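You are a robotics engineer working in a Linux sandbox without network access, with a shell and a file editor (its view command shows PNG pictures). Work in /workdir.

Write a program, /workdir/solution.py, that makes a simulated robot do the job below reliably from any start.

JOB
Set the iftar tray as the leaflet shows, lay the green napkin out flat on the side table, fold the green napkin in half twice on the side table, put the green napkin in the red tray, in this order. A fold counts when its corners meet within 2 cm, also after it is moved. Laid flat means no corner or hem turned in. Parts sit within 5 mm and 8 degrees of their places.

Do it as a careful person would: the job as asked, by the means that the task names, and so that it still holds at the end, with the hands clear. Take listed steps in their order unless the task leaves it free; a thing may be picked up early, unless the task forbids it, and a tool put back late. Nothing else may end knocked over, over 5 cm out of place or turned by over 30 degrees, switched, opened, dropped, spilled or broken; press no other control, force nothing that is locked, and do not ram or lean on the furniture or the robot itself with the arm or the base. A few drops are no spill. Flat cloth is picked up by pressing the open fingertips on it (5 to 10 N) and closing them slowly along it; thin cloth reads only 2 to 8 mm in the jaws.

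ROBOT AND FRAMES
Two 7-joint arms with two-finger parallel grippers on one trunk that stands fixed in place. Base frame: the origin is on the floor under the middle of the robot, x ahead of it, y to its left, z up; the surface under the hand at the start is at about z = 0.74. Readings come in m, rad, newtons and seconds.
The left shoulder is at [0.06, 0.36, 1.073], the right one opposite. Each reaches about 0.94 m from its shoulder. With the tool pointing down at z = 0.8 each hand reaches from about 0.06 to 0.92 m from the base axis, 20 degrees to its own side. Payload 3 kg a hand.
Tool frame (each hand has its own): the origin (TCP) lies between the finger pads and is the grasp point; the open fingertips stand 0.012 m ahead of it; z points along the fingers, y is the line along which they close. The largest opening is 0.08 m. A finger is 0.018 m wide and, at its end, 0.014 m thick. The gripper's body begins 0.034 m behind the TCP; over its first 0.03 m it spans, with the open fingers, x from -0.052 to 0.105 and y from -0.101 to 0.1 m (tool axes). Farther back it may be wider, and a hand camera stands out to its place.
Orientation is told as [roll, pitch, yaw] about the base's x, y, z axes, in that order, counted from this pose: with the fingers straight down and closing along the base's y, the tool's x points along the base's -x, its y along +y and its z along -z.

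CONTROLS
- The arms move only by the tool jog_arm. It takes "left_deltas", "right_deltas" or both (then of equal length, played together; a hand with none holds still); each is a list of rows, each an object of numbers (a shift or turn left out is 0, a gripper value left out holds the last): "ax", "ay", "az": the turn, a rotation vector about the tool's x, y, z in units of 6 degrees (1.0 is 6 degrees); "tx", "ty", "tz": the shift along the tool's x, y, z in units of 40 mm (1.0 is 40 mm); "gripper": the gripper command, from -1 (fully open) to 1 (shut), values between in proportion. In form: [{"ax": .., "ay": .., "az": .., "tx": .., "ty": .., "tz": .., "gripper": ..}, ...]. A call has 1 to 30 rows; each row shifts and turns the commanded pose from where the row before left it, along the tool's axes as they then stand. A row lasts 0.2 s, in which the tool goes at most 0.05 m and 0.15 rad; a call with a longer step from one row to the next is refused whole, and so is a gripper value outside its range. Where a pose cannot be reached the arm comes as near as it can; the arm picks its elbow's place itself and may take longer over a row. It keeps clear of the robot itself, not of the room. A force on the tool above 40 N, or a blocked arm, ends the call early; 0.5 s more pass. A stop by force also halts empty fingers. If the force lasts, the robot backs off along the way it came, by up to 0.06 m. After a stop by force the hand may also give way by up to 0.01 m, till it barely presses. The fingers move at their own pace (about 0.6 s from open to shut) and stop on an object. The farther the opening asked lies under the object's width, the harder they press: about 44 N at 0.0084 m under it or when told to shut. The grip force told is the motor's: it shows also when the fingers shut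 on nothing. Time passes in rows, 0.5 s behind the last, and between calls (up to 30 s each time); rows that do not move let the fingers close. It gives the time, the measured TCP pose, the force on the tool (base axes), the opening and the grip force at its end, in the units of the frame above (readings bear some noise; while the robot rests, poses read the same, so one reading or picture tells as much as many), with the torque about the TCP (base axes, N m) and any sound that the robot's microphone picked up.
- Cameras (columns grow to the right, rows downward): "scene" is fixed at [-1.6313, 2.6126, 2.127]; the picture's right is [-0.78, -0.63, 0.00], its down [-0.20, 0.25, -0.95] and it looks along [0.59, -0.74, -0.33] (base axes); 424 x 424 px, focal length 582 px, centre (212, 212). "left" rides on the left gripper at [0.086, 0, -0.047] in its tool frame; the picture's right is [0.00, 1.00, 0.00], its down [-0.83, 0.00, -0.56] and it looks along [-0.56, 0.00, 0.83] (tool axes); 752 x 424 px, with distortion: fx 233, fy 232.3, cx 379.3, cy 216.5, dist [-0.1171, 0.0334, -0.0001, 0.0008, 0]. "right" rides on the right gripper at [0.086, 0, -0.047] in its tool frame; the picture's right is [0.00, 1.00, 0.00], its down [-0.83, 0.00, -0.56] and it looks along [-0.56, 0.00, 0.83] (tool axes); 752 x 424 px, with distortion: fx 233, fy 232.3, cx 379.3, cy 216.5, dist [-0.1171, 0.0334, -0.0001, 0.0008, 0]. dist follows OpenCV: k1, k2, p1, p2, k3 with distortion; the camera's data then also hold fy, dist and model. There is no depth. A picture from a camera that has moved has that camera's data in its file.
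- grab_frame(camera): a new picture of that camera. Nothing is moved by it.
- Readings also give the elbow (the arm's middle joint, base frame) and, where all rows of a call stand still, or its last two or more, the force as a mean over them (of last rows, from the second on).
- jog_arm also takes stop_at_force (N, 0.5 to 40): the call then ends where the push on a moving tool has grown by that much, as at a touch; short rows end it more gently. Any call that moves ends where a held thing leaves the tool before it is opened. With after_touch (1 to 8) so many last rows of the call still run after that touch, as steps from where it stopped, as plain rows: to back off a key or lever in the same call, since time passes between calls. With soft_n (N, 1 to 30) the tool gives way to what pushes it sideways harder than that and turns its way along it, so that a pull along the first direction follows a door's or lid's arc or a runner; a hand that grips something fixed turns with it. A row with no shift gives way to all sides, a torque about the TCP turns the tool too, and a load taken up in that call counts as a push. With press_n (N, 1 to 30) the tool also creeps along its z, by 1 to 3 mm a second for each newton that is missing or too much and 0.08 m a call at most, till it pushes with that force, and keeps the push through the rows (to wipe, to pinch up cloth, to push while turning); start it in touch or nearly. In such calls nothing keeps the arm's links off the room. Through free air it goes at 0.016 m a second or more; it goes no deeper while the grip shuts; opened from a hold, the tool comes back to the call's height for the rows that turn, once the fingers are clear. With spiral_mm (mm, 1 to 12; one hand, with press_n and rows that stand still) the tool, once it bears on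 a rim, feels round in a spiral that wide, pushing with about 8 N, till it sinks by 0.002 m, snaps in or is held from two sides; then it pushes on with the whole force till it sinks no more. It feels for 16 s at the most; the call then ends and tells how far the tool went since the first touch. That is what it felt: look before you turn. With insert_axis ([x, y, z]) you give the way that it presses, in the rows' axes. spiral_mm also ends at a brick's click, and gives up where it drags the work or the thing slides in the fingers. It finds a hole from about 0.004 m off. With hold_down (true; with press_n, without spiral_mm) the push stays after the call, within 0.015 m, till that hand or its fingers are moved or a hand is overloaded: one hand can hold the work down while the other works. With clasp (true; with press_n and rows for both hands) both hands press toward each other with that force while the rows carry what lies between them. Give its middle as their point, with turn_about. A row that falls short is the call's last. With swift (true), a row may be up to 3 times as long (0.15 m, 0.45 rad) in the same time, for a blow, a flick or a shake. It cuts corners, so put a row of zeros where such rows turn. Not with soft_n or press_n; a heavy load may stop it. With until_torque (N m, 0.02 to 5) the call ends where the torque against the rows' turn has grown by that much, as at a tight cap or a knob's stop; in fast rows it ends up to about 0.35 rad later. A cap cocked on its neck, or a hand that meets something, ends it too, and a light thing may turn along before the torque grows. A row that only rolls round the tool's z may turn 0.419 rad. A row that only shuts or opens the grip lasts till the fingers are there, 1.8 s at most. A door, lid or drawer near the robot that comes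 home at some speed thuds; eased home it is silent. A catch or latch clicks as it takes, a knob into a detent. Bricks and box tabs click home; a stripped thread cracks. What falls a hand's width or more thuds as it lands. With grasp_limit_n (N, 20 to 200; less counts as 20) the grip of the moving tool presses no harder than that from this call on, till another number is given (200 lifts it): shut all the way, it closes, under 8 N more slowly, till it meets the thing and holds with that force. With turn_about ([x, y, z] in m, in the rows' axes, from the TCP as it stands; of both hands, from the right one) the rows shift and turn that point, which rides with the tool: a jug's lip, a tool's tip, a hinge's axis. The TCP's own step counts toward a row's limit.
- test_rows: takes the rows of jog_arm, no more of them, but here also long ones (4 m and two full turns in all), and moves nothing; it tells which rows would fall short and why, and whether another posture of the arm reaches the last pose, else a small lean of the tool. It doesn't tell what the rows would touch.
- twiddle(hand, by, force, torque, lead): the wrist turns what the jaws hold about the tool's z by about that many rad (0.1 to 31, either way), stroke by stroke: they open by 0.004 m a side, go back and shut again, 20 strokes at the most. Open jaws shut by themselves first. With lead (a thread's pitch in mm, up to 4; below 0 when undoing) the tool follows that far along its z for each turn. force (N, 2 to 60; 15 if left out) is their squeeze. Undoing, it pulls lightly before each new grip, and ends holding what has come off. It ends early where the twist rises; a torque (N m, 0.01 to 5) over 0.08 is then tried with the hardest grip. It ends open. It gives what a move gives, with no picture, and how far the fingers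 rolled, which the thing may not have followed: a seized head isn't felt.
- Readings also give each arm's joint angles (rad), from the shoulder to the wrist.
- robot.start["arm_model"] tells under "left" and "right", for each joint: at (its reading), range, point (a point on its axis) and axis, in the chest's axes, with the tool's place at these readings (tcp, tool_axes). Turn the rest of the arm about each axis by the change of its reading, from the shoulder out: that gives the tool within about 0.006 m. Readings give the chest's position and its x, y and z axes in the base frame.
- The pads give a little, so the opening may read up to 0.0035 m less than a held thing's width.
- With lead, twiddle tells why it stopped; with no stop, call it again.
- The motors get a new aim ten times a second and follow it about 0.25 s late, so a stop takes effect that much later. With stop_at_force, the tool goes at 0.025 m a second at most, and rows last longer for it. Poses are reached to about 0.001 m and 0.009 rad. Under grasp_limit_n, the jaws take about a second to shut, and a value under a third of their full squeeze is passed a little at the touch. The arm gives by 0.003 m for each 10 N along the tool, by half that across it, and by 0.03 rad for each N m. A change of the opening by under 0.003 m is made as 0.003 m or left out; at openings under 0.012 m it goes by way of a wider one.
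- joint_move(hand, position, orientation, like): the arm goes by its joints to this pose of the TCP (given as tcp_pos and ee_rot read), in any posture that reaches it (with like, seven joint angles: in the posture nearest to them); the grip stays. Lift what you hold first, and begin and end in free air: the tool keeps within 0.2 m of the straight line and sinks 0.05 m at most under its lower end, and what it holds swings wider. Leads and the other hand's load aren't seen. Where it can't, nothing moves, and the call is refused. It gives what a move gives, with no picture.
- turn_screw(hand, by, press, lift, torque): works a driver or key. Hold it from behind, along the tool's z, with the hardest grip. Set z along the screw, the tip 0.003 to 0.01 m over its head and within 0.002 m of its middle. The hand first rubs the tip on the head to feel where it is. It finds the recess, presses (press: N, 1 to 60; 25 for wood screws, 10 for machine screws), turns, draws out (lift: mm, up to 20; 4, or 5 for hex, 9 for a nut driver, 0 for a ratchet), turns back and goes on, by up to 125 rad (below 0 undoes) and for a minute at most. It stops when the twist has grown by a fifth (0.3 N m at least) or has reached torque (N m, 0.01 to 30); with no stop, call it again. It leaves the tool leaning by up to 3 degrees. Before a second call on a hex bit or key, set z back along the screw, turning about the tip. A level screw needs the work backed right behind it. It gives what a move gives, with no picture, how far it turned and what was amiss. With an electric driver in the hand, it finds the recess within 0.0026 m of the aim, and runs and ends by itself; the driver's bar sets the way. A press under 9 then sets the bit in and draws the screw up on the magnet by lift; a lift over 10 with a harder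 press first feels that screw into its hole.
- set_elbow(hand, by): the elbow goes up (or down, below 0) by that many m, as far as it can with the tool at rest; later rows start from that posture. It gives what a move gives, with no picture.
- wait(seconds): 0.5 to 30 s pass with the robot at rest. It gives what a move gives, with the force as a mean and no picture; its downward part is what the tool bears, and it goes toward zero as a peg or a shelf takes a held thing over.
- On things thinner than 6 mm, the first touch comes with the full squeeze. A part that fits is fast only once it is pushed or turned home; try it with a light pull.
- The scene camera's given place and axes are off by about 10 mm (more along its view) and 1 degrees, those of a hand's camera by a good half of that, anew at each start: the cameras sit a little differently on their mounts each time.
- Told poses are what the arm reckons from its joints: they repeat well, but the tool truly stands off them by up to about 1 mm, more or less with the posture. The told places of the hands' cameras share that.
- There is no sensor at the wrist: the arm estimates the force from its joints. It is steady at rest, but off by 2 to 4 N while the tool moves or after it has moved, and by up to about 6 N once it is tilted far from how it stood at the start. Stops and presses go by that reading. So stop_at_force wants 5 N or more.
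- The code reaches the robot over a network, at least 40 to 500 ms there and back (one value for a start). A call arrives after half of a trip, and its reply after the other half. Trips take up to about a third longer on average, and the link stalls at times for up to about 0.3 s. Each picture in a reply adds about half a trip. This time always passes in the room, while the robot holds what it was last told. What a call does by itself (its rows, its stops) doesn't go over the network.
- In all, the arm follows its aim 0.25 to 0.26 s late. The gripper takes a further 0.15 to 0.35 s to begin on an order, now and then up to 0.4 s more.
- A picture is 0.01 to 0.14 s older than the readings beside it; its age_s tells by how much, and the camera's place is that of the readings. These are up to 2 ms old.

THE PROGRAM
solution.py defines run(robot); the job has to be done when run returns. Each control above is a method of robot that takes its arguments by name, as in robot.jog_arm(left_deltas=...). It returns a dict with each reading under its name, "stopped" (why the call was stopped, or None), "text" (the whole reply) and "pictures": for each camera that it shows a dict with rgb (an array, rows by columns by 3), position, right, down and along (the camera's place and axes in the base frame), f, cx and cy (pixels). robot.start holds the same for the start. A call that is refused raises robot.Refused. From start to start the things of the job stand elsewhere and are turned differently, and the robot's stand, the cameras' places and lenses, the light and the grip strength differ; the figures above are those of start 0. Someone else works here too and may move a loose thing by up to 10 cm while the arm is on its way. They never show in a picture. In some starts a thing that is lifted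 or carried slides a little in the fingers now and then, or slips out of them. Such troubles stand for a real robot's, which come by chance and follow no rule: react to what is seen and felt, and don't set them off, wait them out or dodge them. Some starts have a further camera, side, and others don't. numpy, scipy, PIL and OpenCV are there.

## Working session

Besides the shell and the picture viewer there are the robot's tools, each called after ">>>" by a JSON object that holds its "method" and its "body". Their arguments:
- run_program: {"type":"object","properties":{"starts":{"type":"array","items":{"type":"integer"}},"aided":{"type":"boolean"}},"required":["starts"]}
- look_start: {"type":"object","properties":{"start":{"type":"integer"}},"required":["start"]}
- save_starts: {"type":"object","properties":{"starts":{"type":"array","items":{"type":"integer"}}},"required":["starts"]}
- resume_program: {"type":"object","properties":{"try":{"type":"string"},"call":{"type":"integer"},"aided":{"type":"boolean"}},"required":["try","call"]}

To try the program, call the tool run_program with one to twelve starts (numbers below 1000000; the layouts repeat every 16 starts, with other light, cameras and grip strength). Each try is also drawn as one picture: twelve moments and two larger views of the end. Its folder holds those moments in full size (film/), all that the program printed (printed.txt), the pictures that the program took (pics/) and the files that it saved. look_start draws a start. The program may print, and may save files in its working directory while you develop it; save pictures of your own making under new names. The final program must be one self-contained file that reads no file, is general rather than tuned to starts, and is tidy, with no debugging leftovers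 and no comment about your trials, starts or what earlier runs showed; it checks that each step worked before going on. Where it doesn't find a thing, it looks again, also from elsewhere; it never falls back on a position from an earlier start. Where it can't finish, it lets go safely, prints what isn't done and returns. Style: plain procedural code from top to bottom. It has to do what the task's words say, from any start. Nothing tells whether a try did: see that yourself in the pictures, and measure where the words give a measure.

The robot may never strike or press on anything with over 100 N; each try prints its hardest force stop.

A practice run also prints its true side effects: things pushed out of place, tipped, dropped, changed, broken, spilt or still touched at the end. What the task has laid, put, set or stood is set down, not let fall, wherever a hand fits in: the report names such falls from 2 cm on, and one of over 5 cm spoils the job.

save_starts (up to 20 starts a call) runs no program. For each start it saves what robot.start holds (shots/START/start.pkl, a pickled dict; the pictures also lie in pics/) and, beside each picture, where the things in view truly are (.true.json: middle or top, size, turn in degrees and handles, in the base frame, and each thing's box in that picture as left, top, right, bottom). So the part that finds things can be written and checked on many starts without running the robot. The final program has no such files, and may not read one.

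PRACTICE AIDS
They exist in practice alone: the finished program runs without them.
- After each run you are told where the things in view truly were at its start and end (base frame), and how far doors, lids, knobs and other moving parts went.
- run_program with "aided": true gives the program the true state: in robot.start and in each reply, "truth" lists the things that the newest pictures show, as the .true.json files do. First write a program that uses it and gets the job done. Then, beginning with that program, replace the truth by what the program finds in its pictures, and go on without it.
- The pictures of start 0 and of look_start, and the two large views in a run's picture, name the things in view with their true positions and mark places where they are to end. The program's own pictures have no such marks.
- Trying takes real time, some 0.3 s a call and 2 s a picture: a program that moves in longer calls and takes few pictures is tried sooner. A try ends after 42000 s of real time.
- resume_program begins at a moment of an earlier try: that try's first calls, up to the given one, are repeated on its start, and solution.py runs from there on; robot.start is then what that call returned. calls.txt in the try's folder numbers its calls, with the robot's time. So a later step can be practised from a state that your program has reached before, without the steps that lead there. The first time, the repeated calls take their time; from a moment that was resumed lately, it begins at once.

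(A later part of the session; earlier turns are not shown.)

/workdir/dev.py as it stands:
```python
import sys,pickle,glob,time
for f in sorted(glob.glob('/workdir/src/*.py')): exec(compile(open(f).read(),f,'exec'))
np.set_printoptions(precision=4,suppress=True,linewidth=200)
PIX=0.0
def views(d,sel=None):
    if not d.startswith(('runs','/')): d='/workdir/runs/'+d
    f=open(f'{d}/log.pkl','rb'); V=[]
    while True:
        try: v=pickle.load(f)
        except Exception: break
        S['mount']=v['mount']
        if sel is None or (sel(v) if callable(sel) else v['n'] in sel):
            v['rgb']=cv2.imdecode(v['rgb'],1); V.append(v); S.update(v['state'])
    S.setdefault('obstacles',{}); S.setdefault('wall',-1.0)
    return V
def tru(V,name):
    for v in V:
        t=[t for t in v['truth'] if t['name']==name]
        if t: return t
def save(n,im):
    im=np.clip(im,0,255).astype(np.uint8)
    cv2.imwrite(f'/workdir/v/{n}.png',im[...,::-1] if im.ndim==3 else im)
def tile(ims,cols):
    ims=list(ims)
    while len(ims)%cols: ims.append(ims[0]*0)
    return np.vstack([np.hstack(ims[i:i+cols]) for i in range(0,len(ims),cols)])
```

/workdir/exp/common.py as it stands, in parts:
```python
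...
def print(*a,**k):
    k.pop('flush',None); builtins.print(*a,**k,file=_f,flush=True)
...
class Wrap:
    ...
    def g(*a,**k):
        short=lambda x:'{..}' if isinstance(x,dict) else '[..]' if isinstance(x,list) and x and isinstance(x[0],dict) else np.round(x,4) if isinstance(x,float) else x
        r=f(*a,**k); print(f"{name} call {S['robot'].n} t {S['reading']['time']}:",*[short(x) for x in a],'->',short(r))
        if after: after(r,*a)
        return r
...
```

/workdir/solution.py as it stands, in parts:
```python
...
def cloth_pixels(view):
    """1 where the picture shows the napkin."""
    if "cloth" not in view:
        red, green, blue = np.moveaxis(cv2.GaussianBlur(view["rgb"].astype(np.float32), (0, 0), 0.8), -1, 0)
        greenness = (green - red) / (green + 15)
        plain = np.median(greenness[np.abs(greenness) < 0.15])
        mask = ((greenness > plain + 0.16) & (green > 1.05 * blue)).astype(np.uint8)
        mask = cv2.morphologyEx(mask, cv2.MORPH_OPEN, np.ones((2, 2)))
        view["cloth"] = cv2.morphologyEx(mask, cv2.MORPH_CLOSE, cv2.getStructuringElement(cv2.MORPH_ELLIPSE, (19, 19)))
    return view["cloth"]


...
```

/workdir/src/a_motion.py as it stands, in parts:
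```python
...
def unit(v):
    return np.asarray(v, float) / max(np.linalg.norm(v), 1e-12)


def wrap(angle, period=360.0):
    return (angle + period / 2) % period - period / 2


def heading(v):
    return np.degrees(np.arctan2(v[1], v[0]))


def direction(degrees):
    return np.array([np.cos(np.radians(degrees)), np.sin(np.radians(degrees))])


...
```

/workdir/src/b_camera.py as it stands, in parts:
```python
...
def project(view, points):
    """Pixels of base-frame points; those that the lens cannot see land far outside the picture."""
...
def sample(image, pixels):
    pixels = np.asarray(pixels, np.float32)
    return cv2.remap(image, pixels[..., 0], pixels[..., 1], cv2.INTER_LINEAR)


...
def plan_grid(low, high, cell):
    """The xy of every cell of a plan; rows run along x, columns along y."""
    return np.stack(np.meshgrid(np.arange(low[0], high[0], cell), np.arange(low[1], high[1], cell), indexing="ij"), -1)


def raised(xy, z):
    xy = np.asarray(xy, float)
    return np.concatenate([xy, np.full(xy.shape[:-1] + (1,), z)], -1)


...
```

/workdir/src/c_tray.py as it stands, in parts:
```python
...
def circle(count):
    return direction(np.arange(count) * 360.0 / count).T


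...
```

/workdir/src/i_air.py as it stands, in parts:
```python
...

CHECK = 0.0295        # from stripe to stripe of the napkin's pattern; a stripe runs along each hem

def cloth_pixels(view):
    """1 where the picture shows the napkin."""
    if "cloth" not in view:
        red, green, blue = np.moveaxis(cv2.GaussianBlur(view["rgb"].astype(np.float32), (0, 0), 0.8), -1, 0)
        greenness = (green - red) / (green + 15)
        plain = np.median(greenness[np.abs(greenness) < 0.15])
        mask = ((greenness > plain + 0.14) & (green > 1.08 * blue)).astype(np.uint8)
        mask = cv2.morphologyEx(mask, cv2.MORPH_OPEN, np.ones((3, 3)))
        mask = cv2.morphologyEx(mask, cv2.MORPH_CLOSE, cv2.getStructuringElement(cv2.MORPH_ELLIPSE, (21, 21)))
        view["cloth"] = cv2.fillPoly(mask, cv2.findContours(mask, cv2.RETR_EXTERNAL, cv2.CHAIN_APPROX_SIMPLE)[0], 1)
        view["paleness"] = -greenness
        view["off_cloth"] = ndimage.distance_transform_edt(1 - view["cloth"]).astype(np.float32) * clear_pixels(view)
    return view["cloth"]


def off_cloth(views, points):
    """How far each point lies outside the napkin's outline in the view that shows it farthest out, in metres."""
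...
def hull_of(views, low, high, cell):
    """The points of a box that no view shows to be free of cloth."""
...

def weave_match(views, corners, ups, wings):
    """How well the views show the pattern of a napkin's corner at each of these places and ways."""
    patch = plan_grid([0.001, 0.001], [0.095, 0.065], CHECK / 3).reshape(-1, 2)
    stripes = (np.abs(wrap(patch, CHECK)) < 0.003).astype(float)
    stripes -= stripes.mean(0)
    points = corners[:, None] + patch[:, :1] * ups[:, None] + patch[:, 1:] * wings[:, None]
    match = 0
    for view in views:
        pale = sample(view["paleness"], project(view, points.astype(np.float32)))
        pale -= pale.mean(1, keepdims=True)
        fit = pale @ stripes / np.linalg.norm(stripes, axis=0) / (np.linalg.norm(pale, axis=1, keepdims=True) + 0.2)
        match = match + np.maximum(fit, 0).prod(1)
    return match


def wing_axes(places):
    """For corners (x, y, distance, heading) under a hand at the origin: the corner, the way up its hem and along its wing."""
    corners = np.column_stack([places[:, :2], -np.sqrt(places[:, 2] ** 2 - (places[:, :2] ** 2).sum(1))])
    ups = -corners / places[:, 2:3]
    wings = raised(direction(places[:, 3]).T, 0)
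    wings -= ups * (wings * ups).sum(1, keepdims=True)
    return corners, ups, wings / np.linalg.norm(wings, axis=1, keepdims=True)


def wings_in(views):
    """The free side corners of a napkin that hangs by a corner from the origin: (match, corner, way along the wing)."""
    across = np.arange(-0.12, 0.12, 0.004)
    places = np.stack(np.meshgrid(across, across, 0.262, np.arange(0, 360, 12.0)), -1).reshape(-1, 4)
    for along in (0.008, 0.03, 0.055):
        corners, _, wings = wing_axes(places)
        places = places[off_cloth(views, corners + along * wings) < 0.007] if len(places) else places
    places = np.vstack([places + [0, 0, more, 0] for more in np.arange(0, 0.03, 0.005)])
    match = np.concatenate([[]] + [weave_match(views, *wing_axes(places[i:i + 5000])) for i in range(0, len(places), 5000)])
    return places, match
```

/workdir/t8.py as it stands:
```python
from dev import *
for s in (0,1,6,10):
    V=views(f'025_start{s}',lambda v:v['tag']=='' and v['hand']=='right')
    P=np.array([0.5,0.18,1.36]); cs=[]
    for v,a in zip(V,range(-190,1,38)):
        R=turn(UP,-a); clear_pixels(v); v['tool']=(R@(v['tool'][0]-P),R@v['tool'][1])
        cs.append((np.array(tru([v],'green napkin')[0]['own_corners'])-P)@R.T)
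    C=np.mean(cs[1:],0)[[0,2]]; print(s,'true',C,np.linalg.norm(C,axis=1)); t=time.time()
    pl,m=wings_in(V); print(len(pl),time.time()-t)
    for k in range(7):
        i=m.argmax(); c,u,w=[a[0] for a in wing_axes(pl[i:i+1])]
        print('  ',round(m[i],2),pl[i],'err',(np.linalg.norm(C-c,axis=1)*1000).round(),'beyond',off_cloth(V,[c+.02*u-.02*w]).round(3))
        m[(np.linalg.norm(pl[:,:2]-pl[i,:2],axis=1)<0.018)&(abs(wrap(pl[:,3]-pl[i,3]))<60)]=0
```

```bash
cd /workdir && python3 - <<'E'
s=open('src/i_air.py').read()
a=s.index("def wings_in(views):")
s=s[:a]+'''def wings_in(views):
    """The free side corners of a napkin that hangs by a corner from the origin: (worth, corner, way along the wing)."""
    across = np.arange(-0.12, 0.12, 0.003)
    places = np.stack(np.meshgrid(across, across, 0.255, np.arange(0, 360, 10.0)), -1).reshape(-1, 4)

    def outside(up, along):
        corners, ups, wings = wing_axes(places)
        return off_cloth(views, corners + up * ups + along * wings)

    for along, slack in ((0.008, 0.004), (0.03, 0.007), (0.055, 0.007)):
        places = places[outside(0.005, along) < slack]
    places = places[outside(0.01, -0.012) > 0.004]
    places = np.vstack([places + [0, 0, more, 0] for more in np.arange(0, 0.045, 0.004)])
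    places = places[(outside(0.012, 0.01) < 0.004) & (outside(-0.012, 0.01) > 0.003)][:32000]
    if not len(places):
        return []
    edged = np.minimum(np.minimum(outside(0.02, -0.012), outside(-0.012, 0.01)), 0.01) / 0.01
    worth = edged * weave_match(views, *wing_axes(places))
    corners, _, wings = wing_axes(places)
    found = []
    while worth.max() > 0.05:
        best = worth.argmax()
        found.append((worth[best], corners[best], wings[best]))
        worth[np.linalg.norm(corners - corners[best], axis=1) < 0.04] = 0
    return found


def lowest_tip(views, top):
    """The lowest corner of the napkin that hangs from top, the way from it into the cloth and its plane's heading, or None."""
    hull = hull_of(views, top - [0.15, 0.15, 0.46], top + [0.15, 0.15, -0.15], 0.007)
    if len(hull) < 50:
        return None
    tip = hull[hull[:, 2] < hull[:, 2].min() + 0.01].mean(0)
    hull = hull_of(views, tip - [0.06, 0.06, 0.03], tip + [0.06, 0.06, 0.035], 0.003)
    tip = hull[hull[:, 2] < hull[:, 2].min() + 0.005].mean(0)
    section = hull[(np.abs(np.linalg.norm(hull - tip, axis=1) - 0.035) < 0.004)]
    if len(section) < 10:
        return None
    return tip, unit(section.mean(0) - tip), heading(np.linalg.eigh(np.cov(section[:, :2].T))[1][:, 1])
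'''
open('src/i_air.py','w').write(s)
s=open('t8.py').read()
s=s[:s.index("    pl,m=")]+'''    for m,c,w in wings_in(V): print('  ',round(m,2),c,round(heading(w)),'err',(np.linalg.norm(C-c,axis=1)*1000).round())
    V=views(f'025_start{s}',lambda v:v['tag']=='' and v['hand']=='left')[:5]
    C=np.array(tru(V[-1:],'green napkin')[0]['own_corners']); tip=C[C[:,2].argmin()]
    t,way,hd=lowest_tip(V,np.array([.5,.18,1.55])); print('   tip',tip,t-tip,way,hd)
    for v in V:
        m=v['rgb'].copy(); cv2.drawContours(m,cv2.findContours(cloth_pixels(v),cv2.RETR_LIST,cv2.CHAIN_APPROX_NONE)[0],-1,(255,0,0),1)
        for p,c in zip(project(v,[tip,t]),((255,255,0),(0,255,255))): cv2.circle(m,p.astype(int).tolist(),4,c,2)
        ims.append(cv2.resize(m[:,176:576],None,fx=.6,fy=.6,interpolation=cv2.INTER_AREA))
save('a',tile(ims[:15],5))
'''
open('t8.py','w').write(s.replace('for s in','ims=[]\nfor s in',1))
E
python3 t8.py
```

```text
0 true [[-0.0031  0.0273 -0.264 ]
 [ 0.0405 -0.0375 -0.278 ]] [0.2654 0.2834]
   0.26 [ 0.039  -0.039  -0.2776] 79 err [80.  2.]
   0.13 [ 0.051  -0.003  -0.2498] 119 err [64. 46.]
   0.09 [-0.003  -0.051  -0.2743] 29 err [79. 46.]
   0.07 [ 0.054   0.027  -0.2847] 139 err [61. 66.]
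   tip [0.521 0.218 1.22 ] [-0.014   0.0133  0.0265] [-0.411  -0.166   0.8964] 152.04837025592664
1 true [[ 0.0219  0.0181 -0.256 ]
 [-0.0196  0.0454 -0.2584]] [0.2576 0.2631]
   0.15 [-0.006   0.069  -0.2661] -19 err [59. 28.]
   0.07 [-0.048  0.054 -0.257] 2 err [79. 30.]
   0.06 [ 0.042   0.06   -0.2692] -98 err [48. 64.]
   0.06 [ 0.069   0.033  -0.2849] 158 err [57. 93.]
   tip [0.554 0.257 1.236] [-0.0054 -0.0002  0.0103] [-0.1931 -0.3604  0.9126] 130.08120394212955
6 true [[ 0.0006  0.0203 -0.2466]
 [ 0.0476 -0.0254 -0.2872]] [0.2474 0.2922]
   0.25 [ 0.051  -0.009  -0.2823] 119 err [68. 17.]
   0.23 [ 0.033  -0.051  -0.2764] 79 err [84. 31.]
   0.14 [ 0.051   0.036  -0.2883] 149 err [67. 62.]
   0.08 [ 0.045   0.048  -0.2505] -88 err [52. 82.]
   0.08 [-0.003   0.075  -0.2812] -38 err [ 65. 113.]
   0.06 [-0.009  -0.051  -0.2782] 29 err [79. 63.]
   tip [0.571 0.203 1.235] [-0.0026  0.009   0.0089] [-0.2539  0.0979  0.9623] 94.71062278910573
10 true [[-0.0013  0.0378 -0.2638]
 [ 0.0412 -0.056  -0.2708]] [0.2665 0.2796]
   0.31 [ 0.042  -0.051  -0.2669] 88 err [99.  6.]
   0.16 [-0.003  -0.057  -0.2649] 29 err [95. 45.]
   0.12 [ 0.069   0.     -0.2745] 138 err [81. 63.]
   0.09 [ 0.027   0.066  -0.2531] -162 err [ 41. 124.]
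   tip [0.562 0.235 1.231] [-0.0163 -0.002   0.0247] [-0.1131 -0.2202  0.9689] 126.71037498267933
```

View /workdir/v/a.png

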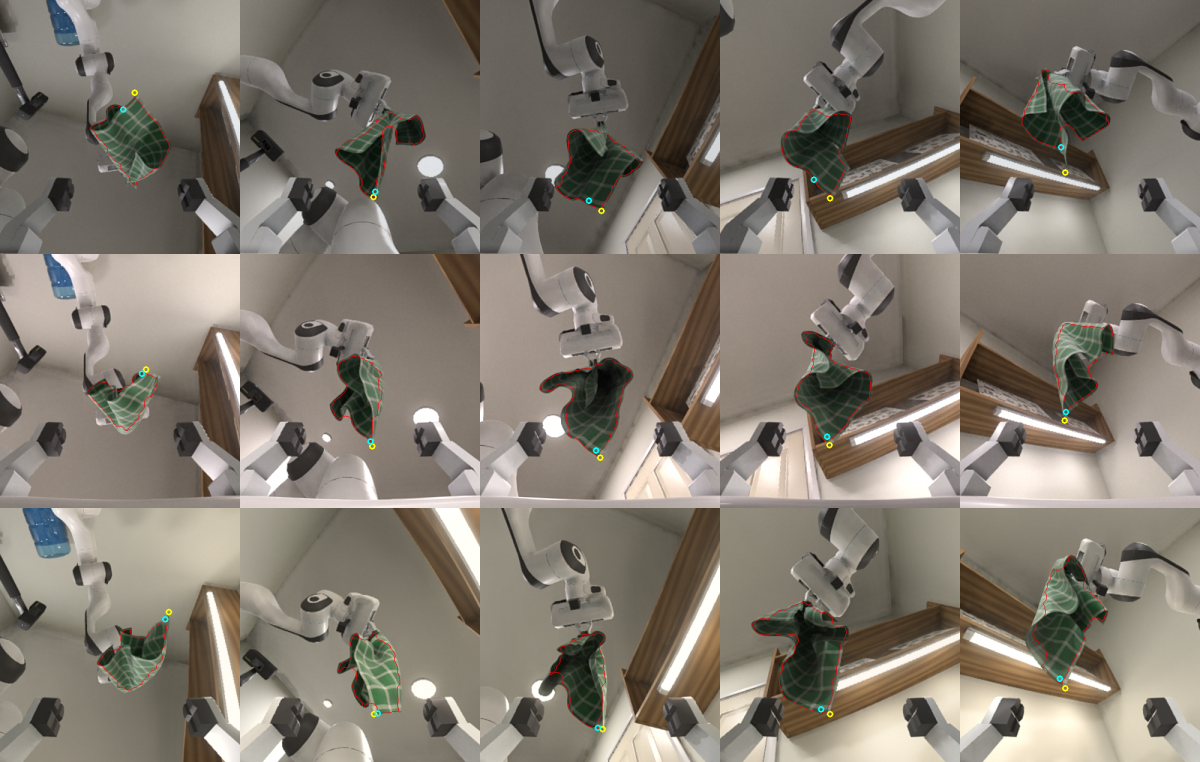

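```bash
cd /workdir && python3 - <<'E'
s=open('src/i_air.py').read()
s=s.replace('''    edged = np.minimum(np.minimum(outside(0.02, -0.012), outside(-0.012, 0.01)), 0.01) / 0.01
    worth = edged * weave_match(views, *wing_axes(places))
''','''    edged = np.minimum(np.minimum(outside(0.02, -0.01), outside(-0.012, 0.01)), 0.012) / 0.012
    worth = edged * np.minimum(outside(-0.022, 0.0), 0.025) / 0.025 * np.sqrt(weave_match(views, *wing_axes(places)))
''').replace("[0.095, 0.065]","[0.065, 0.065]").replace("worth.max() > 0.05","worth.max() > 0.2")
a=s.index("def lowest_tip")
s=s[:a]+'''def lowest_tip(views, top):
    """The lowest corner of the napkin that hangs from top, the way from it into the cloth and its plane's heading, or None."""
    hull = hull_of(views, top - [0.15, 0.15, 0.46], top + [0.15, 0.15, -0.12], 0.006)
    if len(hull) < 50:
        return None
    tip = hull[hull[:, 2] < hull[:, 2].min() + 0.01].mean(0)
    for _ in range(2):
        way = unit(hull[np.linalg.norm(hull - tip, axis=1) < 0.06].mean(0) - tip)
        ends = []
        for view in views:
            here, beyond = project(view, [tip, tip - 0.01 * way])
            pixels = np.argwhere(cloth_pixels(view))[:, ::-1] - here
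            ends.append(here + pixels[(pixels @ unit(beyond - here) - 0.6 * np.linalg.norm(pixels, axis=1)).argmax()])
        tip = least_squares(lambda p: np.ravel([project(view, p) for view in views]) - np.ravel(ends), tip, loss="cauchy", f_scale=4).x
    section = hull[np.abs(np.linalg.norm(hull - tip, axis=1) - 0.04) < 0.008]
    if len(section) < 5:
        return None
    way = unit(section.mean(0) - tip)
    return tip - 0.006 * way, way, heading(np.linalg.eigh(np.cov(section[:, :2].T))[1][:, 1])
'''
s=s.replace("mask = cv2.morphologyEx(mask, cv2.MORPH_OPEN, np.ones((3, 3)))","mask = cv2.morphologyEx(mask, cv2.MORPH_OPEN, np.ones((2, 2)))")
open('src/i_air.py','w').write(s)
E
python3 t8.py; grep -h "call 3[89] \|call 40 " runs/025_start{1,6,10}/log.txt | cut -c1-120
```

```text
0 true [[-0.0031  0.0273 -0.264 ]
 [ 0.0405 -0.0375 -0.278 ]] [0.2654 0.2834]
   0.49 [ 0.036  -0.048  -0.2725] 89 err [85. 13.]
   0.44 [ 0.051  -0.009  -0.2823] 129 err [68. 31.]
   0.31 [ 0.054   0.036  -0.2878] 159 err [62. 75.]
   0.22 [-0.006 -0.057 -0.269] 69 err [85. 51.]
   tip [0.521 0.218 1.22 ] [ 0.0023 -0.0002  0.001 ] [-0.3703  0.1544  0.916 ] 150.15448318914412
1 true [[ 0.0219  0.0181 -0.256 ]
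 [-0.0196  0.0454 -0.2584]] [0.2576 0.2631]
   0.27 [ 0.      0.072  -0.2695] -58 err [60. 35.]
   0.26 [ 0.072   0.033  -0.2842] -128 err [59. 96.]
   0.21 [ 0.039   0.06   -0.2697] -141 err [47. 61.]
   tip [0.554 0.257 1.236] [-0.0015  0.0023  0.0003] [-0.2051 -0.3144  0.9269] 124.81507854666827
6 true [[ 0.0006  0.0203 -0.2466]
 [ 0.0476 -0.0254 -0.2872]] [0.2474 0.2922]
   0.54 [ 0.042  -0.051  -0.2752] 99 err [87. 29.]
   0.51 [ 0.051  -0.006  -0.2824] 139 err [67. 20.]
   0.43 [ 0.048   0.036  -0.2888] -171 err [65. 61.]
   0.27 [-0.006   0.075  -0.2811] -48 err [ 65. 114.]
   tip [0.571 0.203 1.235] [ 0.0015  0.0054 -0.0011] [-0.2649  0.1486  0.9528] 90.27679652104585
10 true [[-0.0013  0.0378 -0.2638]
 [ 0.0412 -0.056  -0.2708]] [0.2665 0.2796]
   0.65 [ 0.048  -0.054  -0.2695] 78 err [104.   7.]
   0.38 [ 0.066  -0.006  -0.2792] 139 err [82. 56.]
   0.32 [-0.015  -0.066  -0.2624] 112 err [105.  58.]
   0.22 [-0.057  0.036 -0.279] -19 err [ 58. 135.]
   0.21 [-0.021   0.054  -0.2811] -70 err [ 31. 127.]
   tip [0.562 0.235 1.231] [ 0.0008 -0.0002 -0.001 ] [-0.3406 -0.1266  0.9317] 121.29989626535061
 call 38 t 87.4 481 None [0.5453 0.2468 1.2643] [  11.5 -150.2   55.1] F [-1.8  0.9 -3.1] gap 0.0018 27.2
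  [pic 14 left call 39 t 87.4 ]
 call 40 t 92.7 538 None [0.4999 0.3004 1.3306] [11.9  0.  -0.2] F [ 0.8 -1.6  0.2] gap 0.0018 26.6
  [pic 14 left call 39 t 93.3 ]
 call 40 t 95.6 526 None [0.5638 0.2148 1.2615] [  37.1 -150.6   53.2] F [-2.5 -0.9  3. ] gap 0.0018 30.6
  [pic 14 left call 38 t 86.4 ]
 call 39 t 88.5 509 None [0.5617 0.2351 1.2539] [  11.1 -150.4   55.4] F [-2.8 -1.5  0.7] gap 0.0018 40.2
  [pic 15 left call 40 t 88.5 ]
```

```bash
cd /workdir && python3 -c "
from dev import *
v=views('026_start0')[-1]; C=np.array(tru([v],'green napkin')[0]['own_corners']); print(C)
for a,b,d in ((1,0,2),(1,2,0)):
    u,w=unit(C[b]-C[a]),unit(C[d]-C[a]); g=plan_grid([-0.01,0.05],[0.315,0.25],0.0005)
    im=sample(v['rgb'],project(v,C[a]+g[...,:1]*u+g[...,1:]*w)).astype(float); p=(im[...,0]/im[...,1]).mean(1)
    from scipy.signal import find_peaks,peak_widths
    k=find_peaks(p,prominence=0.05)[0]; print(g[k,0,0],peak_widths(p,k)[0]*0.0005,p[::8].round(2)[:14])
"
```

```text
[[ 0.646  0.232  0.741]
 [ 0.342  0.226  0.741]
 [ 0.349 -0.072  0.741]
 [ 0.654 -0.071  0.741]]
[0.0375 0.066  0.095  0.124  0.153  0.1825 0.211  0.2405 0.2705 0.2995] [0.0075 0.0078 0.0076 0.0076 0.0072 0.0075 0.0077 0.0079 0.0078 0.0058] [0.98 0.98 0.98 0.98 0.97 0.9  0.68 0.61 0.61 0.61 0.61 0.78 0.9  0.7 ]
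[0.01   0.039  0.068  0.0965 0.1255 0.1545 0.1835 0.2125 0.241  0.2705] [0.0053 0.008  0.0082 0.0083 0.0087 0.0085 0.0087 0.0086 0.0087 0.0087] [0.98 0.98 0.98 0.87 0.76 0.9  0.77 0.62 0.61 0.61 0.62 0.7  0.87 0.81]
```

```bash
cd /workdir && python3 - <<'E'
s=open('src/i_air.py').read()
s=s.replace("CHECK = 0.0295 ","CHECK = 0.029  ")
s=s.replace('''    patch = plan_grid([0.001, 0.001], [0.065, 0.065], CHECK / 3).reshape(-1, 2)
    stripes = (np.abs(wrap(patch, CHECK)) < 0.003).astype(float)
''','''    patch = plan_grid([0.005, 0.005], [0.066, 0.051], CHECK / 4).reshape(-1, 2)
    stripes = (np.abs(wrap(patch - 0.005, CHECK)) < 0.003).astype(float)
''').replace("+ 0.2)","+ 0.05)")
open('src/i_air.py','w').write(s)
s=open('t8.py').read()
s=s[:s.index("    V=views(f'025_start{s}',lambda v:v['tag']=='' and v['hand']=='left')")]+'''    W=wings_in(V)
    for v,c in zip(V,cs):
        m=cv2.convertScaleAbs(v['rgb'],alpha=1.4); m=cv2.resize(m,None,fx=2,fy=2)
        for p in project(v,c[[0,2]]): cv2.circle(m,(p*2+.5).astype(int).tolist(),3,(255,255,0),-1)
        for _,b,w in W[:1]: cv2.polylines(m,[(project(v,[b-unit(b)*.06,b,b+.05*w])*2+.5).astype(np.int32)],False,(255,0,0),1)
        ims.append(m[::-1,::-1][320:560,630:870])
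save('a',tile(ims[12:],6))
'''
open('t8.py','w').write(s)
E
python3 t8.py
```

```text
0 true [[-0.0031  0.0273 -0.264 ]
 [ 0.0405 -0.0375 -0.278 ]] [0.2654 0.2834]
   0.63 [ 0.042  -0.042  -0.2808] 89 err [84.  5.]
   0.44 [ 0.051   0.021  -0.2898] 129 err [60. 61.]
   0.33 [ 0.003  -0.054  -0.2696] 121 err [82. 42.]
   0.24 [ 0.054  -0.015  -0.2488] 149 err [73. 39.]
1 true [[ 0.0219  0.0181 -0.256 ]
 [-0.0196  0.0454 -0.2584]] [0.2576 0.2631]
   0.33 [-0.021   0.066  -0.2868] -59 err [71. 35.]
   0.25 [ 0.048  0.057 -0.273] -88 err [50. 70.]
6 true [[ 0.0006  0.0203 -0.2466]
 [ 0.0476 -0.0254 -0.2872]] [0.2474 0.2922]
   0.63 [ 0.042  -0.051  -0.2793] 99 err [89. 27.]
   0.61 [ 0.051  -0.009  -0.2864] 139 err [71. 17.]
   0.58 [ 0.054   0.033  -0.2881] 179 err [69. 59.]
   0.26 [-0.024   0.069  -0.2817] -49 err [ 65. 119.]
   0.2 [ 0.     -0.054  -0.2778] 69 err [81. 56.]
10 true [[-0.0013  0.0378 -0.2638]
 [ 0.0412 -0.056  -0.2708]] [0.2665 0.2796]
   0.74 [ 0.042 -0.057 -0.274] 68 err [105.   3.]
   0.48 [ 0.066  -0.018  -0.2787] 128 err [89. 46.]
   0.43 [ 0.     -0.06   -0.2684] 100 err [98. 42.]
   0.3 [-0.045  -0.066  -0.2548] 39 err [113.  88.]
```

View /workdir/v/a.png

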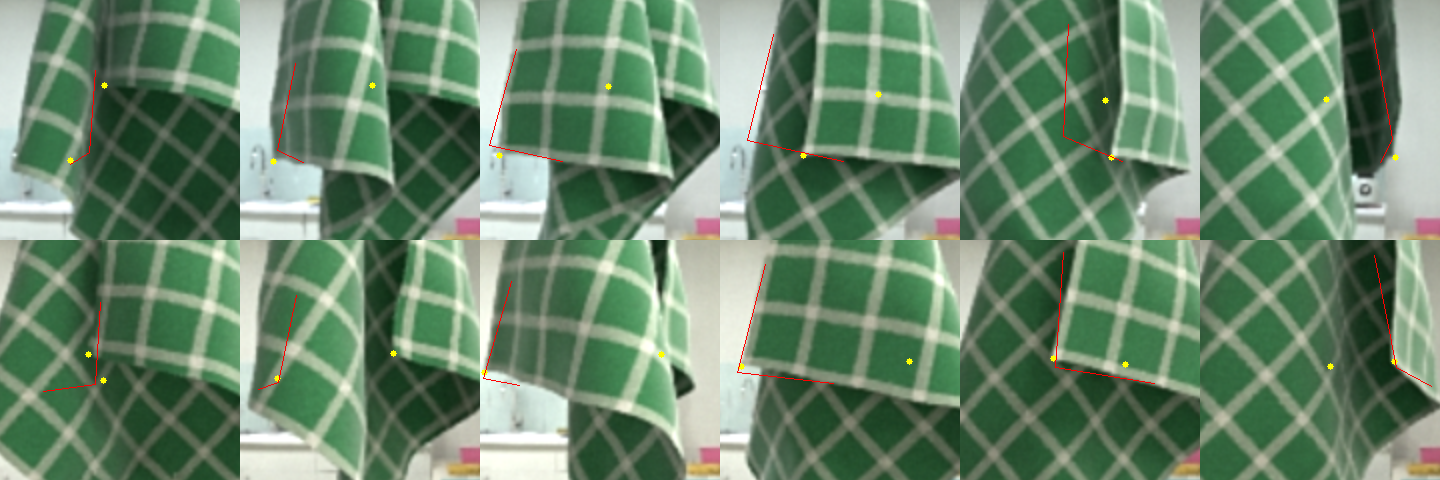

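```bash
cd /workdir && python3 - <<'E'
s=open('src/i_air.py').read()
a=s.index("def weave_match"); b=s.index("def lowest_tip")
s=s[:a]+'''def wing_axes(places):
    """Corners under a hand at the origin, with the ways up their hems and along their wings.

    A place is x, y, the distance from the hand, the wing's heading, and the hem's slant within the wing."""
    corners = np.column_stack([places[:, :2], -np.sqrt(places[:, 2] ** 2 - (places[:, :2] ** 2).sum(1))])
    wings = raised(direction(places[:, 3]).T, 0)
    ups = -corners / places[:, 2:3] + places[:, 4:5] * wings
    ups /= np.linalg.norm(ups, axis=1, keepdims=True)
    wings -= ups * (wings * ups).sum(1, keepdims=True)
    return corners, ups, wings / np.linalg.norm(wings, axis=1, keepdims=True)


def corner_match(views, places):
    """How well the views show at each place both sets of stripes, ending as they do at a corner."""
    corners, ups, wings = wing_axes(places)
    up, along = 0.005 + CHECK / 4 * np.arange(-4, 10), 0.005 + CHECK / 4 * np.arange(-4, 7)
    points = corners[:, None, None] + up[:, None, None] * ups[:, None, None] + along[:, None] * wings[:, None, None]
    stripes = np.array([3.0, -1, -1, -1] * 3)
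    match = 0
    for view in views:
        pixels = project(view, points.reshape(len(places), -1, 3))
        pale = sample(view["paleness"], pixels).reshape(points.shape[:3])
        spread = pale[:, 4:, 4:].std((1, 2)) + 0.02
        fit = 1
        for rows in (pale, pale.swapaxes(1, 2)):
            pattern = stripes[:rows.shape[1] - 4] - stripes[:rows.shape[1] - 4].mean()
            strength = pattern @ rows[:, 4:] / (len(pattern) * pattern.std())
            fit = fit * np.maximum(strength[:, 5:8].mean(1) - np.maximum(strength[:, :3].mean(1), 0), 0) / spread
        match = match + fit
    return match


def wing_in(views):
    """The freest side corner of a napkin that hangs by a corner from the origin: worth, place and way along its wing."""
    def outside(places, up, along):
        corners, ups, wings = wing_axes(places)
        return off_cloth(views, corners + up * ups + along * wings)

    def worth(places):
        free = np.minimum(outside(places, 0.02, -0.012), outside(places, -0.012, 0.005))
        edged = np.clip(free / 0.01, 0, 1) * (outside(places, 0.012, 0.012) < 0.005)
        return edged * corner_match(views, places)

    across = np.arange(-0.12, 0.12, 0.004)
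    places = np.stack(np.meshgrid(across, across, 0.25, np.arange(0, 360, 15.0), 0), -1).reshape(-1, 5)
    places = places[outside(places, 0.005, 0.008) < 0.005]
    places = places[(outside(places, 0.005, 0.04) < 0.008) & (outside(places, 0.01, -0.012) > 0.003)]
    places = np.vstack([places + [0, 0, more, 0, 0] for more in np.arange(0, 0.05, 0.004)])
    places = places[(outside(places, 0.012, 0.012) < 0.005) & (outside(places, -0.012, 0.005) > 0.002)][:30000]
    if not len(places):
        return 0.0, None, None
    chance = np.random.default_rng(0)
    for keep, scatter in ((200, 1.0), (60, 0.7), (20, 0.4)):
        places = places[np.argsort(-worth(places))[:keep]]
        steps = chance.normal(size=(25 * len(places), 5)) * [0.0025, 0.0025, 0.0025, 8, 0.08]
        places = np.vstack([places, np.repeat(places, 25, 0) + scatter * steps])
    best = places[[worth(places).argmax()]]
    corners, _, wings = wing_axes(best)
    return worth(best)[0], corners[0], wings[0]


'''+s[b:]
open('src/i_air.py','w').write(s)
s=open('t8.py').read()
s=s.replace("for m,c,w in wings_in(V):","W=[wing_in(V)]; print(time.time()-t)\n    for m,c,w in W:").replace("    W=wings_in(V)\n","")
open('t8.py','w').write(s)
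E
python3 t8.py
```

```text
0 true [[-0.0031  0.0273 -0.264 ]
 [ 0.0405 -0.0375 -0.278 ]] [0.2654 0.2834]
1.545403242111206
   1.09 [ 0.047  -0.0388 -0.2797] 86 err [84.  7.]
1 true [[ 0.0219  0.0181 -0.256 ]
 [-0.0196  0.0454 -0.2584]] [0.2576 0.2631]
1.437009334564209
   0.64 [ 0.0463  0.0647 -0.2731] -50 err [55. 70.]
6 true [[ 0.0006  0.0203 -0.2466]
 [ 0.0476 -0.0254 -0.2872]] [0.2474 0.2922]
1.7280797958374023
   0.79 [ 0.0521  0.0249 -0.2892] 133 err [67. 51.]
10 true [[-0.0013  0.0378 -0.2638]
 [ 0.0412 -0.056  -0.2708]] [0.2665 0.2796]
1.6907553672790527
   1.07 [ 0.0455 -0.0598 -0.2706] 78 err [108.   6.]
```

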